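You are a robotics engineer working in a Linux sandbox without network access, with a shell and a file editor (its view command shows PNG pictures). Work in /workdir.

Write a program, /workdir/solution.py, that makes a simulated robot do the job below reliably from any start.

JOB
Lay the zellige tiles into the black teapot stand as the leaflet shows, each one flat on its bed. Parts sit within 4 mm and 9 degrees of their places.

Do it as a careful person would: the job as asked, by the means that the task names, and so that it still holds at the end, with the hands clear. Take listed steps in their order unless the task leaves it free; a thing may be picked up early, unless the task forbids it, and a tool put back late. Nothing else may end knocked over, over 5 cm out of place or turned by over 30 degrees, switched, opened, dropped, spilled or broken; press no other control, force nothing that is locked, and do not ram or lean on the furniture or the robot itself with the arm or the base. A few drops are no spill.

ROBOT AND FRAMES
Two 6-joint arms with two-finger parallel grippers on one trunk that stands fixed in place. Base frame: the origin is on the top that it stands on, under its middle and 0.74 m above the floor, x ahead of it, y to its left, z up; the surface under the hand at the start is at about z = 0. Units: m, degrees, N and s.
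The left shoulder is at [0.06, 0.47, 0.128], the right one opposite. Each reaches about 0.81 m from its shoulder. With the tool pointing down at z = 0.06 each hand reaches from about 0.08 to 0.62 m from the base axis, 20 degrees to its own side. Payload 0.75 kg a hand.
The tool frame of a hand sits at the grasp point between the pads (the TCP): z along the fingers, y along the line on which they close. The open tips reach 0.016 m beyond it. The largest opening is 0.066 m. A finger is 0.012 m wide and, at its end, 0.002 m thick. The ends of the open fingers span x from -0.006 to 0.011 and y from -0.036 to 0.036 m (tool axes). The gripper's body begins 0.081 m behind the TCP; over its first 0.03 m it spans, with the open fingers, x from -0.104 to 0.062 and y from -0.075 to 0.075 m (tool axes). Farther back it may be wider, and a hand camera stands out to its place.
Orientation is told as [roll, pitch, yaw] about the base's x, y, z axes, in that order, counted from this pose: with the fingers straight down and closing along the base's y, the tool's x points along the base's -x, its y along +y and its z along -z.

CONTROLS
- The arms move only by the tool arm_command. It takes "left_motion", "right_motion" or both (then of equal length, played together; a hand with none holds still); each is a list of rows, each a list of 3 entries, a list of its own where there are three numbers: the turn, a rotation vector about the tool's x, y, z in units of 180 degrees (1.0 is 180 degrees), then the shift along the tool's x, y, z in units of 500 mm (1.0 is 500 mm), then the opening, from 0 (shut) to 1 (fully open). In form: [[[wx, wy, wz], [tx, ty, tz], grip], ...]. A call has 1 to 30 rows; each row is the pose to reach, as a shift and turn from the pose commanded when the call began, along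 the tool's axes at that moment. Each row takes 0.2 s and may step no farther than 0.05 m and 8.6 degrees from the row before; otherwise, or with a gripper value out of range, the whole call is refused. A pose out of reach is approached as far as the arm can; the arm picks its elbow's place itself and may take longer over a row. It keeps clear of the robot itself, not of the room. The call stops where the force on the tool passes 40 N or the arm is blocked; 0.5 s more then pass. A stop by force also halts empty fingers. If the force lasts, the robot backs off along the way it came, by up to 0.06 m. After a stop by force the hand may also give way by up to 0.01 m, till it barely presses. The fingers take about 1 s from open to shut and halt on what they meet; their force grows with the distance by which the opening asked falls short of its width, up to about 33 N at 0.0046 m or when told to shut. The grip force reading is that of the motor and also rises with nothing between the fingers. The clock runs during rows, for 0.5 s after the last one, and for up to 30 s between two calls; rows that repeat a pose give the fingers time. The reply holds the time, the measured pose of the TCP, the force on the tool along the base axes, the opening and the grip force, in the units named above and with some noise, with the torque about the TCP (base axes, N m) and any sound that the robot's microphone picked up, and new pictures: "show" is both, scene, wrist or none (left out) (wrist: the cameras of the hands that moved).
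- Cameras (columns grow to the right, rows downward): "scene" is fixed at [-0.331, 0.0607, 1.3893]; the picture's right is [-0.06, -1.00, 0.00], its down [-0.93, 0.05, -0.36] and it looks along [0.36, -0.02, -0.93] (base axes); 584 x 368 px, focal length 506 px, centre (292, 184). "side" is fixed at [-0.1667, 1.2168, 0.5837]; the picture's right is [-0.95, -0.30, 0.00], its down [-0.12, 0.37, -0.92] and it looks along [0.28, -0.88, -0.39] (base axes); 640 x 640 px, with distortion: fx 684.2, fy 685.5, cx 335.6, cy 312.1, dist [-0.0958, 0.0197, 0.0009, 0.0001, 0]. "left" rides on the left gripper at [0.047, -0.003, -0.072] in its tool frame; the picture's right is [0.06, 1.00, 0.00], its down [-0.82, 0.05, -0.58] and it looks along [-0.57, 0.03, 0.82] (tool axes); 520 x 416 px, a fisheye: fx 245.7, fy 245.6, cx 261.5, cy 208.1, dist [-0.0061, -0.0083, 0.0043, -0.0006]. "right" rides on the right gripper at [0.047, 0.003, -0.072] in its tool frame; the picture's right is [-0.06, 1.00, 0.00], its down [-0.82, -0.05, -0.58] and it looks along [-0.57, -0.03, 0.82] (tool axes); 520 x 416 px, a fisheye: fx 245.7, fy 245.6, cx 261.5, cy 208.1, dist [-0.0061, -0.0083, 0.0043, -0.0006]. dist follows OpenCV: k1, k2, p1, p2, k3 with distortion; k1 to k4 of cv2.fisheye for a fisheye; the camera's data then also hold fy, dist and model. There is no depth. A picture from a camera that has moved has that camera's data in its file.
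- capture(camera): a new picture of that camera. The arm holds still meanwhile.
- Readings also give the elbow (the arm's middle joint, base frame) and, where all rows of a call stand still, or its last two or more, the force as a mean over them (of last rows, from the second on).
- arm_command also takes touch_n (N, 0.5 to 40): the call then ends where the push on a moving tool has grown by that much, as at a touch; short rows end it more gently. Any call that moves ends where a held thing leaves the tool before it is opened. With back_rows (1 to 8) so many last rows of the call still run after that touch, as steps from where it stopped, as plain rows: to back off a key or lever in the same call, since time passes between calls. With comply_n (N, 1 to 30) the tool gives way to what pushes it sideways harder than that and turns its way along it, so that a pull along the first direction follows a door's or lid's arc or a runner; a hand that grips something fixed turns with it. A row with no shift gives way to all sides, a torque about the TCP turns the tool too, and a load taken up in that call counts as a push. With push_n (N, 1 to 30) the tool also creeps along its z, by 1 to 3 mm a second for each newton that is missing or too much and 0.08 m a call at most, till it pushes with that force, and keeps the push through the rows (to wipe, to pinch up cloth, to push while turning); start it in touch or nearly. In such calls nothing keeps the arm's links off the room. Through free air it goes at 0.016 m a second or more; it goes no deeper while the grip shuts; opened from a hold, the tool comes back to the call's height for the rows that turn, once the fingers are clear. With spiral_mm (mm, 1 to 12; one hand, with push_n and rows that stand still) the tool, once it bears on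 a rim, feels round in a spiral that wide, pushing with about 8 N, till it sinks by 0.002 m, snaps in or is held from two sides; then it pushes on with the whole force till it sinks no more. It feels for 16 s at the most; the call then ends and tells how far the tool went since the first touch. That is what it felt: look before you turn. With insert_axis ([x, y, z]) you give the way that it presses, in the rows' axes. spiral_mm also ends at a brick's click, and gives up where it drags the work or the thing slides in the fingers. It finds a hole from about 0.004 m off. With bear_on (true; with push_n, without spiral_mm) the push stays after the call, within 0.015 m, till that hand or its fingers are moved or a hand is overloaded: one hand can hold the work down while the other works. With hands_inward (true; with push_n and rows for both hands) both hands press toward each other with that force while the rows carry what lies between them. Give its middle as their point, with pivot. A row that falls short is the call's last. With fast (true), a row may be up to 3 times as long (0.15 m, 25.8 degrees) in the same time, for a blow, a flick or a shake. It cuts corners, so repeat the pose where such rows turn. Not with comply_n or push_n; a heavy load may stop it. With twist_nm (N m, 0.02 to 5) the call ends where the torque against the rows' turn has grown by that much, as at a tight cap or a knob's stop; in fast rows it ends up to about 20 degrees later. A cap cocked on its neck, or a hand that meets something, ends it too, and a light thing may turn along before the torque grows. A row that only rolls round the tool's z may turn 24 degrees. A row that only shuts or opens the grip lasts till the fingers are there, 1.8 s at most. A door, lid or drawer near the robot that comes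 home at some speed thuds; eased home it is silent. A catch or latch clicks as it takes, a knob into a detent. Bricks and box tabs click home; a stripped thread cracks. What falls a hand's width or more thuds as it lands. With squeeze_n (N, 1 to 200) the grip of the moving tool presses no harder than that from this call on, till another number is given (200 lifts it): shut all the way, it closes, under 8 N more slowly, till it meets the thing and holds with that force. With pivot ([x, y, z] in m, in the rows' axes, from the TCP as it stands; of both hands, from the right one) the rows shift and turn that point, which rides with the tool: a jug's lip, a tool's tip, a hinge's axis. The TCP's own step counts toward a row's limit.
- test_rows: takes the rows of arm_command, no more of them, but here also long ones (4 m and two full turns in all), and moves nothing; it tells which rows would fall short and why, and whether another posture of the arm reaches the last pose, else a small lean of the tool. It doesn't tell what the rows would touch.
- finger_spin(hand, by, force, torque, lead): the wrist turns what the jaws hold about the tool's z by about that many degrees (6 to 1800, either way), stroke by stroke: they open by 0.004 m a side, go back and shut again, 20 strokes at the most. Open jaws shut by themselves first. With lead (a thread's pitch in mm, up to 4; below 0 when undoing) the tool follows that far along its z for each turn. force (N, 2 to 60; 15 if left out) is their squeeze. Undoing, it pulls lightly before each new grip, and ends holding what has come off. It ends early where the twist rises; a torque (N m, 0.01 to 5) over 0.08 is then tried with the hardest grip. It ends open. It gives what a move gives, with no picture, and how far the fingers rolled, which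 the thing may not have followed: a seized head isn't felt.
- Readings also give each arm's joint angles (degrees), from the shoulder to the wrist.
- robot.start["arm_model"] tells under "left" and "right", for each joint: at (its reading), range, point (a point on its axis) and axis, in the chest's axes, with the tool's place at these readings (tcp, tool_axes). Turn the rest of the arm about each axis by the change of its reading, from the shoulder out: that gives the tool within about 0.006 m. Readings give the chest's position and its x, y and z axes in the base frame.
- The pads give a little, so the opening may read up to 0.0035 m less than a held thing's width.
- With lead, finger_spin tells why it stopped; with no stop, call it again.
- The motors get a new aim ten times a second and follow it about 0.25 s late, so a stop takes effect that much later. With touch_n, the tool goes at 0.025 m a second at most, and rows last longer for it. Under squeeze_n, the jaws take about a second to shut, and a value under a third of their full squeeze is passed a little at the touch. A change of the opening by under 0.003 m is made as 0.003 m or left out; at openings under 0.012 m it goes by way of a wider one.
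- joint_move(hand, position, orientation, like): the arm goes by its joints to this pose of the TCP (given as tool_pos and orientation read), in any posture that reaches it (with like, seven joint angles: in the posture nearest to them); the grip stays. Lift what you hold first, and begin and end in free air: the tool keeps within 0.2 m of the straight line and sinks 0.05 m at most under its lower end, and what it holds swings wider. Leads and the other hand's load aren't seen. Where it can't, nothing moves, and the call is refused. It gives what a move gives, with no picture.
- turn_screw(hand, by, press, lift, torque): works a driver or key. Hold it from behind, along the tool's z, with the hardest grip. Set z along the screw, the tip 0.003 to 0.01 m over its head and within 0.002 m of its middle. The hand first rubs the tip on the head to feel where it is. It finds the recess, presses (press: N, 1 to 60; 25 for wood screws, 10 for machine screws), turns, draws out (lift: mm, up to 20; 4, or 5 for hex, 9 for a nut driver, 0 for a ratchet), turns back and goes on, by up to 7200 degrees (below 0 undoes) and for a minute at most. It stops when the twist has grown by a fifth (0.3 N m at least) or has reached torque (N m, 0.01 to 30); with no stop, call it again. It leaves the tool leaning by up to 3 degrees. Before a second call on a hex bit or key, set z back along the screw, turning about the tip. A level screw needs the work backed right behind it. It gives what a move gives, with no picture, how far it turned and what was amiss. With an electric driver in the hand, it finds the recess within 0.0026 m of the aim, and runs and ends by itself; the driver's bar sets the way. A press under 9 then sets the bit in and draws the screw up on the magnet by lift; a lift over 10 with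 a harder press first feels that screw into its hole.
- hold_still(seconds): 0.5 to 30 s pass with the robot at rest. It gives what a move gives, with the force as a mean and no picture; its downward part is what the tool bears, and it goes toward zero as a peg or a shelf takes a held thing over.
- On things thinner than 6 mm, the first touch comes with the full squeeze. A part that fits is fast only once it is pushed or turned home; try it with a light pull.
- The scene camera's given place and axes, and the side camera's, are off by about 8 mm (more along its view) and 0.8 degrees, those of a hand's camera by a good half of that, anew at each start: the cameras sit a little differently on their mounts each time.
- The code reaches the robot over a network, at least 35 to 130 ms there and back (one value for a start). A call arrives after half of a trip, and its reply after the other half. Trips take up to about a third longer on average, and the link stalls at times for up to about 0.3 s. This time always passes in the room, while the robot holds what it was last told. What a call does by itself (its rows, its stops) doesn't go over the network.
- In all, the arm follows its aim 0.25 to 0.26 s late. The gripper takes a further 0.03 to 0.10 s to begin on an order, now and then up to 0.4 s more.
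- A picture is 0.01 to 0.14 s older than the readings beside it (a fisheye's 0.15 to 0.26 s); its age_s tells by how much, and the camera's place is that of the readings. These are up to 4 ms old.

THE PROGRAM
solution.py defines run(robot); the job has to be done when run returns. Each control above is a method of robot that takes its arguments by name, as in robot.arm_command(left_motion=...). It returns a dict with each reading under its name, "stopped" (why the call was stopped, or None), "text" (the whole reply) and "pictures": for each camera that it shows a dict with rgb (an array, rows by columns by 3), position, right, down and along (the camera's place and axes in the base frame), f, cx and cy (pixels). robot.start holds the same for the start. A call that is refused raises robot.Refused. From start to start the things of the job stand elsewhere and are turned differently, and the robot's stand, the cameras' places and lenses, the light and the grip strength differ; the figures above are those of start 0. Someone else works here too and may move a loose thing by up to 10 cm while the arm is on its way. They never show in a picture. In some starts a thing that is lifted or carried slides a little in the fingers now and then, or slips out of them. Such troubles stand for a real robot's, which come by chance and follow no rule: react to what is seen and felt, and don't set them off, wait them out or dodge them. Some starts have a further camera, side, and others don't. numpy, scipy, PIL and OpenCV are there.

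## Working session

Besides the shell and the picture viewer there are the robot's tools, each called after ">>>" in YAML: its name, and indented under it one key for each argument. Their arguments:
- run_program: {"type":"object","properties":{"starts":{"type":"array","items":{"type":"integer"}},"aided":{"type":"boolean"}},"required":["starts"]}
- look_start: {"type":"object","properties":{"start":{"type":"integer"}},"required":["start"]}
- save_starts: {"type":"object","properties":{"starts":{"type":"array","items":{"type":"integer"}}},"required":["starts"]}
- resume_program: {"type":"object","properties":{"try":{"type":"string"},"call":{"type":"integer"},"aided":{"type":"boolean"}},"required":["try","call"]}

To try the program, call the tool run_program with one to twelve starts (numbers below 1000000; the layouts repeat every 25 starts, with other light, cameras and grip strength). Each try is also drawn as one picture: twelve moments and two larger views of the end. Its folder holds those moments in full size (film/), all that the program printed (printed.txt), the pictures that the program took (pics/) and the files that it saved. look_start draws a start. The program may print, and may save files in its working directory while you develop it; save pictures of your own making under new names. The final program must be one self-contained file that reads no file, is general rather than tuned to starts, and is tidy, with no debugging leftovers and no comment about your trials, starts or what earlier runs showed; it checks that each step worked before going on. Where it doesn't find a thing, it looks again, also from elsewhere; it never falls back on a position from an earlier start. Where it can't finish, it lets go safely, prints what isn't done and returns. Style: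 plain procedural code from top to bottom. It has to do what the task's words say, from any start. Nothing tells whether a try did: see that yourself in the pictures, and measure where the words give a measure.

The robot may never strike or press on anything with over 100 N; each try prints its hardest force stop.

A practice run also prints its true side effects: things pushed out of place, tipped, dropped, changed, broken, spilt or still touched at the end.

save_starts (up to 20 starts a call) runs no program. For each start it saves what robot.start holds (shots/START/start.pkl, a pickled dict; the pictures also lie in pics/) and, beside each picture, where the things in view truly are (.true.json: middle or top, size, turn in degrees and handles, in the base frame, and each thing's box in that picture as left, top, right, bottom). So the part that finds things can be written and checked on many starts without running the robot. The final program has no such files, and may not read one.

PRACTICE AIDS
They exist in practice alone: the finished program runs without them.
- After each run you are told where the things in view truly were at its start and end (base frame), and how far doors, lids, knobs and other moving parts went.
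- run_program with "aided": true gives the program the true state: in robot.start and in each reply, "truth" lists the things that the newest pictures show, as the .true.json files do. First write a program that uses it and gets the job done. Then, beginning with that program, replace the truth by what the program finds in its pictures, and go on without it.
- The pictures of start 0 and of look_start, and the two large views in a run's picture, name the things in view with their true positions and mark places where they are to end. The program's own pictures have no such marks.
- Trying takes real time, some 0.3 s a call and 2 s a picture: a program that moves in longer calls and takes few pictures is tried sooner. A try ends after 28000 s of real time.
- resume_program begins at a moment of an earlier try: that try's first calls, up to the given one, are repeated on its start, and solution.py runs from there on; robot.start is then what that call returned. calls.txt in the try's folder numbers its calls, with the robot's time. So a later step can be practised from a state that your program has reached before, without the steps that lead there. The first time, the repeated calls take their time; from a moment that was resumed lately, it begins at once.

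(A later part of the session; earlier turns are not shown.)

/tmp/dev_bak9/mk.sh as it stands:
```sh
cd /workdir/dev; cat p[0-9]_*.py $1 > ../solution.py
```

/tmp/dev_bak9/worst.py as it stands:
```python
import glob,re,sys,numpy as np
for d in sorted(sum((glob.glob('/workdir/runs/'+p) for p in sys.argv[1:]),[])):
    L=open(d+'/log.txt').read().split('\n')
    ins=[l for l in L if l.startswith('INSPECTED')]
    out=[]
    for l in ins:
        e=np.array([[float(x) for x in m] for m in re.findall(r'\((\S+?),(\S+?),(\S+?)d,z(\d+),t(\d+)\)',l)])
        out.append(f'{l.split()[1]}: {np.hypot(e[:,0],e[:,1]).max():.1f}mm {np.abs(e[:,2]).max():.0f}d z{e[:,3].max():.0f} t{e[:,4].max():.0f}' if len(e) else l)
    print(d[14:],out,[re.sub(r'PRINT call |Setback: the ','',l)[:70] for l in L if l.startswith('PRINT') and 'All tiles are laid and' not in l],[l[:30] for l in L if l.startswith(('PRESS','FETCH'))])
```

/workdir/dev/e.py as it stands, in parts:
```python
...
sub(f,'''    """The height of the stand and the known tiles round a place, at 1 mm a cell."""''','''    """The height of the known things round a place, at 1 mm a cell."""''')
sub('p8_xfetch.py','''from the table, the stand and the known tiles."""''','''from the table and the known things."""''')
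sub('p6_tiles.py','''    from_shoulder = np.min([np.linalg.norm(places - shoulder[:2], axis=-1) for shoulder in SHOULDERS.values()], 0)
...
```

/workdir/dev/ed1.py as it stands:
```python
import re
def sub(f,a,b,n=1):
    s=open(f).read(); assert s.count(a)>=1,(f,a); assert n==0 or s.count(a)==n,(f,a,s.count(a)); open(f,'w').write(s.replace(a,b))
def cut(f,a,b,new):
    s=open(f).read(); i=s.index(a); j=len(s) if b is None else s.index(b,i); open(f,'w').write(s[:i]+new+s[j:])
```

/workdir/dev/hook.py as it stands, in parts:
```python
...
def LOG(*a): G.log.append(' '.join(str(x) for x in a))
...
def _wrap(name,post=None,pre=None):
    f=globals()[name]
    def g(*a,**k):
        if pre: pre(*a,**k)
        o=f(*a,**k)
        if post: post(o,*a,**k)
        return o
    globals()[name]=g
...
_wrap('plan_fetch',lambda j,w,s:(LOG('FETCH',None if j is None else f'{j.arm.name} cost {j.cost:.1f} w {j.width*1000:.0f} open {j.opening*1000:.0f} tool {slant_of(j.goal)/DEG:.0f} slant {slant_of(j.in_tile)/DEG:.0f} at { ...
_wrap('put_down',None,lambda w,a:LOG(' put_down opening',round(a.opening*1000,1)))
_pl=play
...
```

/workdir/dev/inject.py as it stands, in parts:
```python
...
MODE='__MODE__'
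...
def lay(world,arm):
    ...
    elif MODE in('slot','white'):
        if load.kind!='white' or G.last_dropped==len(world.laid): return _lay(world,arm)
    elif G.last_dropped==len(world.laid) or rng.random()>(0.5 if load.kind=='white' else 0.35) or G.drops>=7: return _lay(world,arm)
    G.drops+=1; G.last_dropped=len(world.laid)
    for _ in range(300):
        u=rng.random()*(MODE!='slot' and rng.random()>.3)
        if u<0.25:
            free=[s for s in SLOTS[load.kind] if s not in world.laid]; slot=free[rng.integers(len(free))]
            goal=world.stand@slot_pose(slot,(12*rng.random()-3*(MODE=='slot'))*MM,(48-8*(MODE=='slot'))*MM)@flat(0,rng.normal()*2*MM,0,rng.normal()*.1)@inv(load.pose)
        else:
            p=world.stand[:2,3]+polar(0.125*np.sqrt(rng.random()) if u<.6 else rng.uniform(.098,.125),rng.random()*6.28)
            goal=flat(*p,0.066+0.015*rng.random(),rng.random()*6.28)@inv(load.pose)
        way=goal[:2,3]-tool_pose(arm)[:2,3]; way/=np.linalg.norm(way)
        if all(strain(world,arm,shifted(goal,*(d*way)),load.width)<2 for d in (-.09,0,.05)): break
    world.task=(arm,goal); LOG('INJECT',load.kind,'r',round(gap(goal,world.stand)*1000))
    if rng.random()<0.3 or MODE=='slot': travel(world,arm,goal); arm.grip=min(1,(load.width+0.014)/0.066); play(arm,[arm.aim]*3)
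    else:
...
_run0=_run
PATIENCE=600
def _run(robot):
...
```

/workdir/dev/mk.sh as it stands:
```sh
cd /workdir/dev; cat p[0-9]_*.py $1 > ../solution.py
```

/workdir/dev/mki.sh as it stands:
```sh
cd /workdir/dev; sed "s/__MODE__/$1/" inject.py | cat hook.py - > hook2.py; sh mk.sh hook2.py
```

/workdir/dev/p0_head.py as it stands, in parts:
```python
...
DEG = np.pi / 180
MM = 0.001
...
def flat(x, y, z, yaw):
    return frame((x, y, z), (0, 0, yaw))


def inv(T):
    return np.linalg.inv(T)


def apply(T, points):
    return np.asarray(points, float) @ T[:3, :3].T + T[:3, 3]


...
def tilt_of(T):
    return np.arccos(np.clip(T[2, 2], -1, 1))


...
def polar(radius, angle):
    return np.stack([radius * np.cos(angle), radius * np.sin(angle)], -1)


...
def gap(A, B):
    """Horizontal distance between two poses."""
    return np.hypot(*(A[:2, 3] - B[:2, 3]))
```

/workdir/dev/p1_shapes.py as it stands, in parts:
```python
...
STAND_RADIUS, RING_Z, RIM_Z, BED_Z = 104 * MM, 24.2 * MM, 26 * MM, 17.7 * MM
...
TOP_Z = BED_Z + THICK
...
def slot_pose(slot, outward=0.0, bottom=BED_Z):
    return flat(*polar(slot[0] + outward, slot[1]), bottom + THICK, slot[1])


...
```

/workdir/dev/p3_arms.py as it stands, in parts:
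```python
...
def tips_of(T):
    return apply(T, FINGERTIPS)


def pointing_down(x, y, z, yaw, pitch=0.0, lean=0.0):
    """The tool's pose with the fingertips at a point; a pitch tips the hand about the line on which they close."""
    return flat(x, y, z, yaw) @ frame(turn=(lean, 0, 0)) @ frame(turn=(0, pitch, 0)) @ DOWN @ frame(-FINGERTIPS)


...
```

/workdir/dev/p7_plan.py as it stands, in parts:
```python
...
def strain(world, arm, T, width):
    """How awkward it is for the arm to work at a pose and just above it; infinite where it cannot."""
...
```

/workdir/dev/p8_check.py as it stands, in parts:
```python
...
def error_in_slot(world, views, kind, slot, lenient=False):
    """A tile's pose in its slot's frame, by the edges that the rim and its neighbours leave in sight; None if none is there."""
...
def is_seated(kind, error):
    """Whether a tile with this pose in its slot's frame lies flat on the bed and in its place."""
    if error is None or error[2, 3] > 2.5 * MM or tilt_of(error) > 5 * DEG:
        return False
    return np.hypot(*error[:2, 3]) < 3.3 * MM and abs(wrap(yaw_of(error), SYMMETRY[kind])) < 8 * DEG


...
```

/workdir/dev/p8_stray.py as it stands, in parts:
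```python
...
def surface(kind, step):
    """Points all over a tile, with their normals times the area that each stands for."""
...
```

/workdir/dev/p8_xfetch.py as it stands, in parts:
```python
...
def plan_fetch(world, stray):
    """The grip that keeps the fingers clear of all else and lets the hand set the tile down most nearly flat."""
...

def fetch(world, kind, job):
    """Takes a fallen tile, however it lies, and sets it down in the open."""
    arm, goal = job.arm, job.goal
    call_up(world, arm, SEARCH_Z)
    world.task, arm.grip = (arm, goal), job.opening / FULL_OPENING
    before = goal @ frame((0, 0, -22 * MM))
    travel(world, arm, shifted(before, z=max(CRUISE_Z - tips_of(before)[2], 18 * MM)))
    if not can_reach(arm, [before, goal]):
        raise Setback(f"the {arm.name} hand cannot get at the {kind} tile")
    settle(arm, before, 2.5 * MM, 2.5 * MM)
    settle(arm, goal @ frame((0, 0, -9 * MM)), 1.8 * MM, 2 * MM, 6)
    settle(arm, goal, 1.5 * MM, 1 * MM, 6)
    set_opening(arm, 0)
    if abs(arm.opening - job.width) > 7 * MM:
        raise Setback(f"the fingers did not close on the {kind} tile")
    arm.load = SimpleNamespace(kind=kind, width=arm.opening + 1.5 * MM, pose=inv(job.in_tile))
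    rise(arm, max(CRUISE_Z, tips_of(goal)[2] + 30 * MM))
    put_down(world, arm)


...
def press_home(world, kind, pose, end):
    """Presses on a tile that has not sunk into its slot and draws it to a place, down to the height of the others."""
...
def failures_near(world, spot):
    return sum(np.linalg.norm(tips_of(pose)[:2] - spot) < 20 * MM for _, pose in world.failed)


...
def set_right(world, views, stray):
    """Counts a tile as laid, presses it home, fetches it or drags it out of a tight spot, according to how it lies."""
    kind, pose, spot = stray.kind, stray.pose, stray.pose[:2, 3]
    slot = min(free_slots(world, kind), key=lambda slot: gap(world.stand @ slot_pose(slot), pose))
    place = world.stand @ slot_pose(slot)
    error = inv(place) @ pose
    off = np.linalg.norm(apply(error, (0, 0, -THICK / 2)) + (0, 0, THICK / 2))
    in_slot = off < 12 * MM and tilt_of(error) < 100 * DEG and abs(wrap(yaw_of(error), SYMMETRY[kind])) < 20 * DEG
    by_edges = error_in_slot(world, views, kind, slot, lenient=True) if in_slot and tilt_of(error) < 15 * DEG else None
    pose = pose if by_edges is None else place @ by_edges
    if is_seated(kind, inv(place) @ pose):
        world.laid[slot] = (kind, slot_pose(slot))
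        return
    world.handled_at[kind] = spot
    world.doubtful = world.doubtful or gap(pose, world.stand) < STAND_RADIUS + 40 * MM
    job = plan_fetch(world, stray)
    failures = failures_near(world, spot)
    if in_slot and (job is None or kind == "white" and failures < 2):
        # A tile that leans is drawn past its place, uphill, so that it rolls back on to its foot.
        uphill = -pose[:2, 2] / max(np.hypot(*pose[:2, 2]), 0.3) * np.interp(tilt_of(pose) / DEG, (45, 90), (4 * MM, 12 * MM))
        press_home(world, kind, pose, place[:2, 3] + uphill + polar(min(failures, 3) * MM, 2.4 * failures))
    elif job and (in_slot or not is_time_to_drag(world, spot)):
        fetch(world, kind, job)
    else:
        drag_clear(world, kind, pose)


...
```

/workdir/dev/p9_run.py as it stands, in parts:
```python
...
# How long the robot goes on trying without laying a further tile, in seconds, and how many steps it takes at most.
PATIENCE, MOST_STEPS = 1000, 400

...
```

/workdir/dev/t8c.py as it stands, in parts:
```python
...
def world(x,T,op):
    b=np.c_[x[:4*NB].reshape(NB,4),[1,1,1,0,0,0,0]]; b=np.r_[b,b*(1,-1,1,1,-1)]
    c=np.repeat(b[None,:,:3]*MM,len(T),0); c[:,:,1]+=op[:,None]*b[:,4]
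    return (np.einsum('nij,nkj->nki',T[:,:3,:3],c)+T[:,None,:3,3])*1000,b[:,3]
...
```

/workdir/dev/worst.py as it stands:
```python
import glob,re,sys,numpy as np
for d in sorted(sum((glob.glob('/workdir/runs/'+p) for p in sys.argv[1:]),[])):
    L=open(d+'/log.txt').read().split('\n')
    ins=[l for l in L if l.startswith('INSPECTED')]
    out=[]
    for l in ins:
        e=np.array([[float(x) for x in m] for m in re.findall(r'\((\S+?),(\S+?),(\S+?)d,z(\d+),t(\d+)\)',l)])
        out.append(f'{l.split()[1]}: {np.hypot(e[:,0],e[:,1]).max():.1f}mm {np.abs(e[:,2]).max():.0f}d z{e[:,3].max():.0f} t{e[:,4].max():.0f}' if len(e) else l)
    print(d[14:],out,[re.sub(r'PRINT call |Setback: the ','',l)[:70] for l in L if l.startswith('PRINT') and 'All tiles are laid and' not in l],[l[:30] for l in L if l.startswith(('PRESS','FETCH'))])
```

```bash
cd /workdir/dev; rm -rf /tmp/dev_bak10; mkdir /tmp/dev_bak10; cp p[0-9]_*.py hook.py inject.py /tmp/dev_bak10/; cat > /tmp/e1.py <<'E'
import sys; sys.path.insert(0,'/workdir/dev')
from ed1 import *
sub('p8_xfetch.py','''def fetch(world, kind, job):''','''def plan_pluck(world, stray, place, along):
    """A pinch on the outer end of a diamond that leans in its slot, so far along it and with the fingertips down on the rim."""
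    x, y, z = apply(inv(place) @ stray.pose, surface(stray.kind, 2 * MM)[0]).T
    across = y[(np.abs(x - along) < 6 * MM) & (z > RIM_Z - TOP_Z)]
    if not len(across):
        return None
    pinches = [pointing_down(along, (across.min() + across.max()) / 2, RIM_Z - TOP_Z, yaw) for yaw in (0, np.pi)]
    width = np.ptp(across)
    arm, pinch = min(itertools.product(world.arms, pinches), key=lambda option: strain(world, option[0], place @ option[1], width))
    return SimpleNamespace(arm=arm, goal=place @ pinch, in_tile=pinch, width=width - 2 * MM, opening=width + 12 * MM)


def fetch(world, kind, job):''')
cut('p8_xfetch.py','''    by_edges = error_in_slot''','''    elif job and (in_slot''','''    leans = tilt_of(error) > (8.5 if kind == "white" else 15) * DEG
    by_edges = error_in_slot(world, views, kind, slot, lenient=True) if in_slot and not leans else None
    pose = pose if by_edges is None else place @ by_edges
    if is_seated(kind, inv(place) @ pose):
        world.laid[slot] = (kind, slot_pose(slot))
        return
    world.handled_at[kind] = spot
    world.doubtful = world.doubtful or gap(pose, world.stand) < STAND_RADIUS + 40 * MM
    job, failures = plan_fetch(world, stray), failures_near(world, spot)
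    if job is None and in_slot and leans and kind == "white":
        job = plan_pluck(world, stray, place, (15, 18, 12)[failures % 3] * MM)
    if in_slot and (job is None or kind == "white" and not leans and failures < 2):
        press_home(world, kind, pose, place[:2, 3] + polar(min(failures, 3) * MM, 2.4 * failures))
''')
sub('p9_run.py','PATIENCE, MOST_STEPS = 1000, 400','PATIENCE, MOST_STEPS = 2000, 400')
sub('hook.py',"_wrap('put_down'","_wrap('plan_pluck',lambda j,w,s,p,a:LOG('FETCH pluck',j and (j.arm.name,tips_of(j.in_tile)*1000,round(j.width*1000))))\n_wrap('put_down'")
sub('inject.py',"flat(0,rng.normal()*2*MM,0","flat(0,(rng.uniform(2.5,6)*rng.choice([-1,1]) if MODE=='slot' else rng.normal()*2)*MM,0")
sub('inject.py',"PATIENCE=600","PATIENCE=900")
E
python /tmp/e1.py; sh mk.sh; python lint.py 130; sh mki.sh slot
```

```text
LONG 1580 131 arm, pinch = min(itertools.product(world.arms, pinches), key=lambda op
UNUSED run
1841 lines
```

>>> run_program:
  starts: [1,5,9,21,31,34]
  aided: true

```text
start 1: the program ran to its end; ended at 2421 s after 1552 calls; force stops 0; side effects: none; picture: runs/050_start1/film.png
truly, at the start (base frame, m): teapot stand middle [0.29, -0.035, 0.013], turned -86.0 degrees; star tile middle [0.108, -0.058, 0.008], turned 139.0 degrees; petal tile middle [0.2, 0.226, 0.008], turned -172.0 degrees; diamond tile middle [0.384, 0.498, 0.008], turned -40.0 degrees; diamond tile middle [0.237, 0.445, 0.008], turned 57.0 degrees; petal tile middle [0.404, 0.144, 0.008], turned 86.0 degrees; diamond tile middle [0.421, -0.266, 0.008], turned 13.0 degrees; diamond tile middle [0.312, -0.335, 0.008], turned -171.0 degrees; diamond tile middle [0.333, 0.144, 0.008], turned 5.0 degrees; petal tile middle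 [0.225, -0.282, 0.008], turned 123.0 degrees; diamond tile middle [0.217, 0.159, 0.008], turned -11.0 degrees; petal tile middle [0.35, 0.277, 0.008], turned 117.0 degrees; diamond tile middle [0.14, -0.277, 0.008], turned 19.0 degrees; diamond tile middle [0.339, -0.27, 0.008], turned -37.0 degrees; petal tile middle [0.435, -0.343, 0.008], turned -32.0 degrees; petal tile middle [0.452, -0.472, 0.008], turned 176.0 degrees
truly, at the end (base frame, m): teapot stand middle [0.291, -0.035, 0.013], turned -86.0 degrees; star tile middle [0.293, -0.035, 0.025], turned -180.0 degrees; petal tile middle [0.273, 0.007, 0.025], turned 119.0 degrees; diamond tile middle [0.296, -0.093, 0.025], turned 94.0 degrees; diamond tile middle [0.289, 0.022, 0.025], turned 96.0 degrees; petal tile middle [0.246, -0.019, 0.025], turned 161.0 degrees; diamond tile middle [0.254, -0.08, 0.025], turned 45.0 degrees; diamond tile middle [0.336, -0.076, 0.025], turned 139.0 degrees; diamond tile middle [0.232, -0.039, 0.025], turned -178.0 degrees; petal tile middle [0.335, -0.052, 0.025], turned -20.0 degrees; diamond tile middle [0.249, 0.002, 0.025], turned -41.0 degrees; petal tile middle [0.312, -0.078, 0.025], turned -64.0 degrees; diamond tile middle [0.33, 0.009, 0.025], turned -131.0 degrees; diamond tile middle [0.349, -0.033, 0.025], turned 5.0 degrees; petal tile middle [0.307, 0.009, 0.025], turned 71.0 degrees; petal tile middle [0.251, -0.059, 0.025], turned -157.0 degrees
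laid 17 cpu 176 setbacks 17

start 5: the program ran to its end; ended at 2475 s after 1649 calls; force stops 0; side effects: none; picture: runs/050_start5/film.png
truly, at the start (base frame, m): teapot stand middle [0.257, 0.133, 0.013], turned -86.0 degrees; star tile middle [0.047, -0.268, 0.008], turned 65.0 degrees; petal tile middle [0.358, 0.598, 0.008], turned 150.0 degrees; diamond tile middle [0.403, -0.022, 0.008], turned 164.0 degrees; diamond tile middle [0.414, 0.196, 0.008], turned 89.0 degrees; petal tile middle [0.061, 0.132, 0.008], turned 64.0 degrees; diamond tile middle [0.369, -0.178, 0.008], turned 62.0 degrees; diamond tile middle [0.432, -0.279, 0.008], turned -172.0 degrees; diamond tile middle [0.162, 0.287, 0.008], turned -23.0 degrees; petal tile middle [0.176, -0.304, 0.008], turned 150.0 degrees; diamond tile middle [0.416, 0.117, 0.008], turned 2.0 degrees; petal tile middle [0.486, 0.519, 0.008], turned -44.0 degrees; diamond tile middle [0.445, -0.152, 0.008], turned -16.0 degrees; diamond tile middle [0.243, -0.163, 0.008], turned -130.0 degrees; petal tile middle [0.175, -0.048, 0.008], turned -87.0 degrees; petal tile middle [0.287, -0.082, 0.008], turned -85.0 degrees
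truly, at the end (base frame, m): teapot stand middle [0.276, 0.2, 0.013], turned -85.0 degrees; star tile middle [0.279, 0.201, 0.025], turned -129.0 degrees; petal tile middle [0.255, 0.242, 0.025], turned 117.0 degrees; diamond tile middle [0.271, 0.262, 0.025], turned 94.0 degrees; diamond tile middle [0.321, 0.163, 0.025], turned 140.0 degrees; petal tile middle [0.231, 0.217, 0.025], turned 163.0 degrees; diamond tile middle [0.282, 0.141, 0.025], turned 94.0 degrees; diamond tile middle [0.334, 0.205, 0.025], turned -175.0 degrees; diamond tile middle [0.232, 0.239, 0.025], turned -41.0 degrees; petal tile middle [0.265, 0.156, 0.025], turned -108.0 degrees; diamond tile middle [0.314, 0.243, 0.025], turned 51.0 degrees; petal tile middle [0.299, 0.158, 0.025], turned -64.0 degrees; diamond tile middle [0.241, 0.156, 0.025], turned 51.0 degrees; diamond tile middle [0.217, 0.197, 0.025], turned 9.0 degrees; petal tile middle [0.323, 0.185, 0.025], turned -18.0 degrees; petal tile middle [0.319, 0.222, 0.025], turned 29.0 degrees
laid 17 cpu 162 setbacks 16

start 9: the program ran to its end; ended at 2555 s after 1712 calls; force stops 0; side effects: none; picture: runs/050_start9/film.png
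truly, at the start (base frame, m): teapot stand middle [0.285, 0.1, 0.013], turned -90.0 degrees; star tile middle [0.144, -0.149, 0.008], turned 141.0 degrees; petal tile middle [0.378, 0.601, 0.008], turned -104.0 degrees; diamond tile middle [0.127, 0.161, 0.008], turned -41.0 degrees; diamond tile middle [0.308, 0.248, 0.008], turned -131.0 degrees; petal tile middle [0.387, 0.269, 0.008], turned -140.0 degrees; diamond tile middle [0.332, -0.364, 0.008], turned 164.0 degrees; diamond tile middle [0.464, 0.183, 0.008], turned -16.0 degrees; diamond tile middle [0.131, 0.303, 0.008], turned -56.0 degrees; petal tile middle [0.244, -0.087, 0.008], turned -118.0 degrees; diamond tile middle [0.565, 0.45, 0.008], turned -98.0 degrees; petal tile middle [0.417, 0.347, 0.008], turned -167.0 degrees; diamond tile middle [0.35, -0.046, 0.008], turned -9.0 degrees; diamond tile middle [0.26, -0.269, 0.008], turned 86.0 degrees; petal tile middle [0.087, -0.243, 0.008], turned 138.0 degrees; petal tile middle [0.333, -0.287, 0.008], turned -147.0 degrees
truly, at the end (base frame, m): teapot stand middle [0.285, 0.1, 0.013], turned -90.0 degrees; star tile middle [0.285, 0.097, 0.025], turned 136.0 degrees; petal tile middle [0.244, 0.079, 0.025], turned -157.0 degrees; diamond tile middle [0.242, 0.141, 0.025], turned -45.0 degrees; diamond tile middle [0.242, 0.056, 0.025], turned 45.0 degrees; petal tile middle [0.241, 0.119, 0.025], turned 159.0 degrees; diamond tile middle [0.286, 0.041, 0.025], turned 91.0 degrees; diamond tile middle [0.326, 0.057, 0.025], turned 136.0 degrees; diamond tile middle [0.284, 0.158, 0.025], turned -93.0 degrees; petal tile middle [0.267, 0.055, 0.025], turned -114.0 degrees; diamond tile middle [0.228, 0.098, 0.025], turned 1.0 degrees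; petal tile middle [0.266, 0.144, 0.025], turned 108.0 degrees; diamond tile middle [0.343, 0.098, 0.025], turned -173.0 degrees; diamond tile middle [0.326, 0.138, 0.025], turned 51.0 degrees; petal tile middle [0.301, 0.144, 0.025], turned 67.0 degrees; petal tile middle [0.329, 0.114, 0.025], turned 30.0 degrees
laid 17 cpu 205 setbacks 14

start 21: the program ran to its end; ended at 1959 s after 1325 calls; force stops 0; side effects: none; picture: runs/050_start21/film.png
truly, at the start (base frame, m): teapot stand middle [0.285, 0.05, 0.013], turned -90.0 degrees; star tile middle [0.106, -0.157, 0.008], turned 156.0 degrees; petal tile middle [0.07, 0.32, 0.008], turned -120.0 degrees; diamond tile middle [0.076, 0.084, 0.008], turned 115.0 degrees; diamond tile middle [0.447, 0.159, 0.008], turned -60.0 degrees; petal tile middle [0.29, 0.361, 0.008], turned -4.0 degrees; diamond tile middle [0.49, -0.261, 0.008], turned -23.0 degrees; diamond tile middle [0.41, -0.165, 0.008], turned -44.0 degrees; diamond tile middle [0.228, 0.278, 0.008], turned -160.0 degrees; petal tile middle [0.168, -0.256, 0.008], turned 110.0 degrees; diamond tile middle [0.485, 0.223, 0.008], turned -153.0 degrees; petal tile middle [0.328, 0.185, 0.008], turned -178.0 degrees; diamond tile middle [0.315, -0.37, 0.008], turned 72.0 degrees; diamond tile middle [0.483, 0.085, 0.008], turned -16.0 degrees; petal tile middle [0.317, -0.218, 0.008], turned 0.0 degrees; petal tile middle [0.103, -0.033, 0.008], turned -9.0 degrees
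truly, at the end (base frame, m): teapot stand middle [0.285, 0.05, 0.013], turned -90.0 degrees; star tile middle [0.283, 0.049, 0.025], turned -133.0 degrees; petal tile middle [0.329, 0.065, 0.025], turned 23.0 degrees; diamond tile middle [0.285, 0.109, 0.025], turned -93.0 degrees; diamond tile middle [0.285, -0.009, 0.025], turned -90.0 degrees; petal tile middle [0.328, 0.031, 0.025], turned -22.0 degrees; diamond tile middle [0.242, 0.093, 0.025], turned -44.0 degrees; diamond tile middle [0.327, 0.008, 0.025], turned 134.0 degrees; diamond tile middle [0.345, 0.049, 0.025], turned -180.0 degrees; petal tile middle [0.267, 0.006, 0.025], turned -114.0 degrees; diamond tile middle [0.227, 0.05, 0.025], turned 180.0 degrees; petal tile middle [0.267, 0.094, 0.025], turned 112.0 degrees; diamond tile middle [0.244, 0.009, 0.025], turned -135.0 degrees; diamond tile middle [0.327, 0.089, 0.025], turned -135.0 degrees; petal tile middle [0.301, 0.094, 0.025], turned 65.0 degrees; petal tile middle [0.304, 0.007, 0.025], turned -68.0 degrees
laid 17 cpu 123 setbacks 12

start 31: the program ran to its end; ended at 2490 s after 1593 calls; force stops 0; side effects: none; picture: runs/050_start31/film.png
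truly, at the start (base frame, m): teapot stand middle [0.29, -0.104, 0.013], turned -91.0 degrees; star tile middle [0.094, -0.18, 0.008], turned 38.0 degrees; petal tile middle [0.287, 0.292, 0.008], turned 104.0 degrees; diamond tile middle [0.116, 0.142, 0.008], turned 78.0 degrees; diamond tile middle [0.466, 0.291, 0.008], turned 115.0 degrees; petal tile middle [0.279, 0.095, 0.008], turned -85.0 degrees; diamond tile middle [0.262, -0.467, 0.008], turned -32.0 degrees; diamond tile middle [0.169, -0.265, 0.008], turned 139.0 degrees; diamond tile middle [0.445, -0.111, 0.008], turned 15.0 degrees; petal tile middle [0.441, -0.48, 0.008], turned -98.0 degrees; diamond tile middle [0.401, 0.187, 0.008], turned 172.0 degrees; petal tile middle [0.104, 0.327, 0.008], turned 108.0 degrees; diamond tile middle [0.354, -0.288, 0.008], turned 148.0 degrees; diamond tile middle [0.103, -0.313, 0.008], turned 94.0 degrees; petal tile middle [0.22, -0.585, 0.008], turned -58.0 degrees; petal tile middle [0.258, -0.32, 0.008], turned 127.0 degrees
truly, at the end (base frame, m): teapot stand middle [0.29, -0.104, 0.013], turned -91.0 degrees; star tile middle [0.291, -0.104, 0.025], turned 45.0 degrees; petal tile middle [0.272, -0.058, 0.025], turned 113.0 degrees; diamond tile middle [0.231, -0.103, 0.025], turned 0.0 degrees; diamond tile middle [0.33, -0.063, 0.025], turned 44.0 degrees; petal tile middle [0.248, -0.085, 0.025], turned 157.0 degrees; diamond tile middle [0.289, -0.161, 0.025], turned 90.0 degrees; diamond tile middle [0.289, -0.045, 0.025], turned -90.0 degrees; diamond tile middle [0.347, -0.103, 0.025], turned 0.0 degrees; petal tile middle [0.27, -0.147, 0.025], turned -111.0 degrees; diamond tile middle [0.25, -0.06, 0.025], turned 135.0 degrees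; petal tile middle [0.307, -0.148, 0.025], turned -68.0 degrees; diamond tile middle [0.249, -0.144, 0.025], turned -134.0 degrees; diamond tile middle [0.328, -0.146, 0.025], turned -45.0 degrees; petal tile middle [0.306, -0.06, 0.025], turned 68.0 degrees; petal tile middle [0.333, -0.087, 0.025], turned 22.0 degrees
laid 17 cpu 196 setbacks 12

start 34: the program ran to its end; ended at 2988 s after 1933 calls; force stops 0; side effects: none; picture: runs/050_start34/film.png
truly, at the start (base frame, m): teapot stand middle [0.285, 0.1, 0.013], turned -90.0 degrees; star tile middle [0.144, -0.149, 0.008], turned 141.0 degrees; petal tile middle [0.378, 0.601, 0.008], turned -104.0 degrees; diamond tile middle [0.127, 0.161, 0.008], turned -41.0 degrees; diamond tile middle [0.308, 0.248, 0.008], turned -131.0 degrees; petal tile middle [0.387, 0.269, 0.008], turned -140.0 degrees; diamond tile middle [0.332, -0.364, 0.008], turned 164.0 degrees; diamond tile middle [0.464, 0.183, 0.008], turned -16.0 degrees; diamond tile middle [0.131, 0.303, 0.008], turned -56.0 degrees; petal tile middle [0.244, -0.087, 0.008], turned -118.0 degrees; diamond tile middle [0.565, 0.45, 0.008], turned -98.0 degrees; petal tile middle [0.417, 0.347, 0.008], turned -167.0 degrees; diamond tile middle [0.35, -0.046, 0.008], turned -9.0 degrees; diamond tile middle [0.26, -0.269, 0.008], turned 86.0 degrees; petal tile middle [0.087, -0.243, 0.008], turned 138.0 degrees; petal tile middle [0.333, -0.287, 0.008], turned -147.0 degrees
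truly, at the end (base frame, m): teapot stand middle [0.285, 0.1, 0.013], turned -90.0 degrees; star tile middle [0.281, 0.099, 0.025], turned 135.0 degrees; petal tile middle [0.24, 0.081, 0.025], turned -157.0 degrees; diamond tile middle [0.227, 0.099, 0.025], turned -2.0 degrees; diamond tile middle [0.284, 0.041, 0.025], turned 89.0 degrees; petal tile middle [0.24, 0.119, 0.025], turned 157.0 degrees; diamond tile middle [0.285, 0.16, 0.025], turned -91.0 degrees; diamond tile middle [0.328, 0.056, 0.025], turned 136.0 degrees; diamond tile middle [0.244, 0.141, 0.025], turned -48.0 degrees; petal tile middle [0.267, 0.054, 0.025], turned -113.0 degrees; diamond tile middle [0.344, 0.098, 0.025], turned -175.0 degrees; petal tile middle [0.265, 0.143, 0.025], turned 108.0 degrees; diamond tile middle [0.327, 0.14, 0.025], turned -135.0 degrees; diamond tile middle [0.244, 0.058, 0.025], turned -134.0 degrees; petal tile middle [0.301, 0.143, 0.025], turned 66.0 degrees; petal tile middle [0.328, 0.115, 0.025], turned 28.0 degrees
laid 17 cpu 227 setbacks 17
```

```bash
cd /workdir; cat > dev/seq.sh <<'E'
for d in /workdir/runs/$1; do echo "$(basename $d): $(grep "PRESS\|stray white.*truth diam\|INJECT\|FETCH [lrp]\|SEARCH\|INSPECTED\|put_down op\|PRINT" $d/log.txt | awk '/INJECT/{printf " |"; next} /SEARCH/{s=1;next} /stray/{if(s){printf " t%s",$NF; s=0}; next} /PRESS home/{printf " P";next} /PRESS/{printf " D";next} /FETCH pluck/{printf " K";next} /FETCH/{printf " F";next} /put_down/{printf " o%s",$NF;next} /injected/{next} /did not close/{printf " MISS";next} /not where/{printf " NW";next} /not go down/{printf " NOGO";next} /seem to be/{printf " UNSEATED";next} /Setback/{printf " SB";next} /INSPECTED/{printf " I%s",$2}')"; done
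E
sh dev/seq.sh '050_*'; python dev/worst.py '050_*' | cut -c1-420
```

```text
050_start1:  SB | I10 | K MISS I11 | t57 F o49.9 I11 | t41 F o20.0 I12 | t41 K o22.8 I13 | t50 K MISS t57 F o18.6 I13 F o21.2 I13 | I16 NW t90 D SB t0 F MISS t90 F o15.0 | t36 K MISS I17
050_start21:  NW NW o21.1 | I10 | t46 K MISS t12 K o5.8 I9 F o21.1 I9 | t65 F o49.9 I11 | I13 | t43 K o22.1 I13 | t86 F o14.9 I14 | I16 | t0 P t0 P t0 P t0 P t0 P I17
050_start31:  o20.8 | I9 NW | t40 F o20.4 I10 NW t0 K MISS t0 D t0 P t0 P t0 P t0 P I9 P P P I12 | t13 P I13 | t0 F o18.4 I13 | t91 F o49.6 I14 | I16 | SB t0 F o18.4 I15 P P P I16 I17
050_start34:  o21.0 o21.0 | t54 K o16.5 I8 F o21.0 I8 NW t90 F o15.0 | t35 K MISS t0 P t0 P t0 P I8 F MISS F o21.0 P I10 | SB o18.6 I11 | t40 K o23.1 I12 | t27 F o18.6 I13 | t44 K SB t0 P t0 P t0 P I14 P I15 | D t0 F MISS t0 F MISS t0 F o18.6 I14 | t47 K MISS t18 K SB t23 F o18.6 I15 P I16 I17
050_start5:  NW o50.6 NW o51.7 I0 SB o21.1 o21.1 | t100 F o15.0 I9 | I11 | t58 F o15.6 I11 | I13 o18.7 | t97 F o15.0 I13 o18.7 | t75 F o49.9 I14 o18.7 | t63 F o49.7 SB F MISS t90 F MISS t90 F o15.2 t90 F o15.2 I15 o18.7 | t39 K MISS t0 P t0 P t0 P t0 P I15 P I16
050_start9:  NW o21.1 o21.1 | t50 F o20.4 I9 | I11 | SB t0 F o18.7 I11 | t42 K o10.2 I11 F o21.1 I11 | t51 F o19.8 SB t0 F o18.6 I13 | t143 D t135 D t133 D t135 D t134 F D t135 D t136 D t135 F o15.8 I13 P I14 | t35 K MISS t0 P t0 P t0 P t0 P I16 o18.6 | t33 K MISS t0 P t0 P t0 P I17
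050_start1 ['10: 3.2mm 1d z25 t0', '11: 3.4mm 1d z25 t0', '11: 3.4mm 2d z25 t0', '12: 3.4mm 2d z25 t0', '13: 3.4mm 2d z25 t0', '13: 5.5mm 4d z25 t0', '13: 3.7mm 4d z25 t0', '16: 3.7mm 4d z25 t0', '17: 3.7mm 4d z25 t0'] ['79 right arm did not get there: stopped in row 6 (right hand): the hel', '417 Setback: injected.', '465 Setback: injected.', '499 fingers did not close on the white tile.', '555 Setback: injected.', 
050_start21 ['10: 2.4mm 2d z25 t0', '9: 4.7mm 2d z25 t0', '9: 2.4mm 6d z25 t0', '11: 2.4mm 6d z25 t0', '13: 2.4mm 3d z25 t0', '13: 2.2mm 3d z25 t0', '14: 2.4mm 3d z25 t0', '16: 2.4mm 3d z25 t0', '17: 3.1mm 3d z25 t0'] ['382 green tile is not where it was.', '389 green tile is not where it was.', '465 Setback: injected.', '514 Setback: injected.', '546 fingers did not close on the white tile.', '713 Setback: injected.
050_start31 ['9: 3.5mm 4d z29 t39', '10: 3.5mm 2d z29 t38', '9: 5.5mm 7d z25 t0', '12: 3.3mm 7d z25 t0', '13: 3.1mm 3d z25 t0', '13: 3.9mm 3d z25 t0', '14: 3.9mm 3d z25 t0', '16: 3.9mm 3d z25 t0', '15: 3.9mm 3d z25 t0', '16: 3.0mm 3d z25 t0', '17: 3.0mm 3d z25 t0'] ['403 Setback: injected.', '422 white tile is not where it was.', '468 Setback: injected.', '557 white tile is not where it was.', '670 fingers did not cl
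050_start34 ['8: 4.1mm 11d z25 t0', '8: 2.0mm 6d z25 t0', '8: 5.3mm 11d z25 t0', '10: 2.7mm 4d z25 t0', '11: 2.7mm 4d z25 t0', '12: 2.7mm 4d z25 t0', '13: 2.7mm 7d z25 t0', '14: 3.2mm 7d z25 t0', '15: 3.2mm 7d z25 t0', '14: 3.2mm 7d z25 t0', '15: 4.1mm 5d z25 t0', '16: 4.1mm 6d z25 t0', '17: 4.1mm 6d z25 t0'] ['428 Setback: injected.', '550 white tile is not where it was.', '637 Setback: injected.', '672 fingers did 
050_start5 ['INSPECTED 0 ', '9: 2.8mm 2d z25 t0', '11: 2.8mm 2d z25 t0', '11: 2.8mm 2d z25 t0', '13: 3.7mm 2d z25 t0', '13: 3.7mm 2d z25 t0', '14: 3.7mm 2d z25 t0', '15: 3.7mm 2d z25 t0', '15: 4.2mm 4d z25 t0', '16: 3.7mm 4d z25 t0'] ['97 star tile is not where it was.', '136 stand is not where it was.', '169 left arm did not get there: stopped in row 8 (left hand): the held', '486 Setback: injected.', '590 Setback: 
050_start9 ['9: 3.1mm 7d z25 t0', '11: 3.1mm 7d z25 t0', '11: 3.1mm 6d z25 t0', '11: 5.1mm 4d z25 t0', '11: 3.1mm 4d z25 t0', '13: 3.1mm 2d z25 t0', '13: 3.1mm 5d z25 t0', '14: 3.1mm 5d z25 t0', '16: 4.0mm 5d z25 t0', '17: 4.1mm 7d z25 t0'] ['79 star tile is not where it was.', '435 Setback: injected.', '524 Setback: injected.', '575 Setback: injected.', '577 right arm did not get there: out of reach.', '670 Setback:
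```

```bash
cd /workdir/dev; ls; sh mk.sh; python lint.py 130; wc /workdir/solution.py; grep -n "arm, pinch = min" -A4 p8_xfetch.py
```

```text
a11.py
a11b.py
a11c.py
a12.py
an1.py
an2.py
an3.py
an4.py
an5.py
an6.py
an7.py
ba1.pkl
ba1.py
ba1g.pkl
ba2.py
cal1.pkl
cal1.py
cal2.pkl
cal2.py
chk.py
dl.py
drops.pkl
drops.py
e.py
e1.py
e10.py
e2.py
e3.py
e4.py
e5.py
e6.py
e7.py
e8.py
e9.py
ed1.py
ev.py
ev.sh
exp_base.py
fing.pkl
fing.py
fing2.py
fit1.py
fit2.py
g1.py
guard_x.pkl
hook.py
hook2.py
hook3.py
hook4.py
hook5.py
inject.py
kin.py
lf1.py
lf2.py
lib.py
lint.py
m.py
m_scene0.png
m_scene1.png
mk.sh
mki.sh
mo2.py
mont.py
nlog.py
o1.pkl
o1.txt
o2.pkl
p0_head.py
p1_shapes.py
p2_vision.py
p3_arms.py
p4_moves.py
p5_setup.py
p6_tiles.py
p7_plan.py
p8_check.py
p8_stray.py
p8_work.py
p8_xfetch.py
p9_run.py
push.py
r34.txt
r38.txt
r41.txt
rect.py
seq.sh
shift.py
slides.py
t.py
t1.py
t10.py
t11.py
t12.py
t13.pkl
t13.py
t14.py
t15.py
t16.py
t17.py
t18.py
t19.py
t2.py
t20.py
t21.py
t22.pkl
t22.py
t23.py
t24.py
t25.py
t26.py
t27.py
t28.pkl
t28.py
t29.pkl
t29.py
t3.py
t30.py
t31.py
t32.py
t33.py
t34.py
t35.py
t36.py
t37.py
t38.py
t39.py
t4.py
t40.py
t41.py
t42.py
t43.py
t5.py
t6.py
t7.py
t8.py
t8b.py
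t8c.py
t9.py
tail5.py
v.png
v2.png
vw.py
worst.py
x1.py
x2.py
z1.py
LONG 1580 131 arm, pinch = min(itertools.product(world.arms, pinches), key=lambda op
UNUSED run
1841 lines
 1840 12777 93925 /workdir/solution.py
78:    arm, pinch = min(itertools.product(world.arms, pinches), key=lambda option: strain(world, option[0], place @ option[1], width))
79-    return SimpleNamespace(arm=arm, goal=place @ pinch, in_tile=pinch, width=width - 2 * MM, opening=width + 12 * MM)
80-
81-
82-def fetch(world, kind, job):
```

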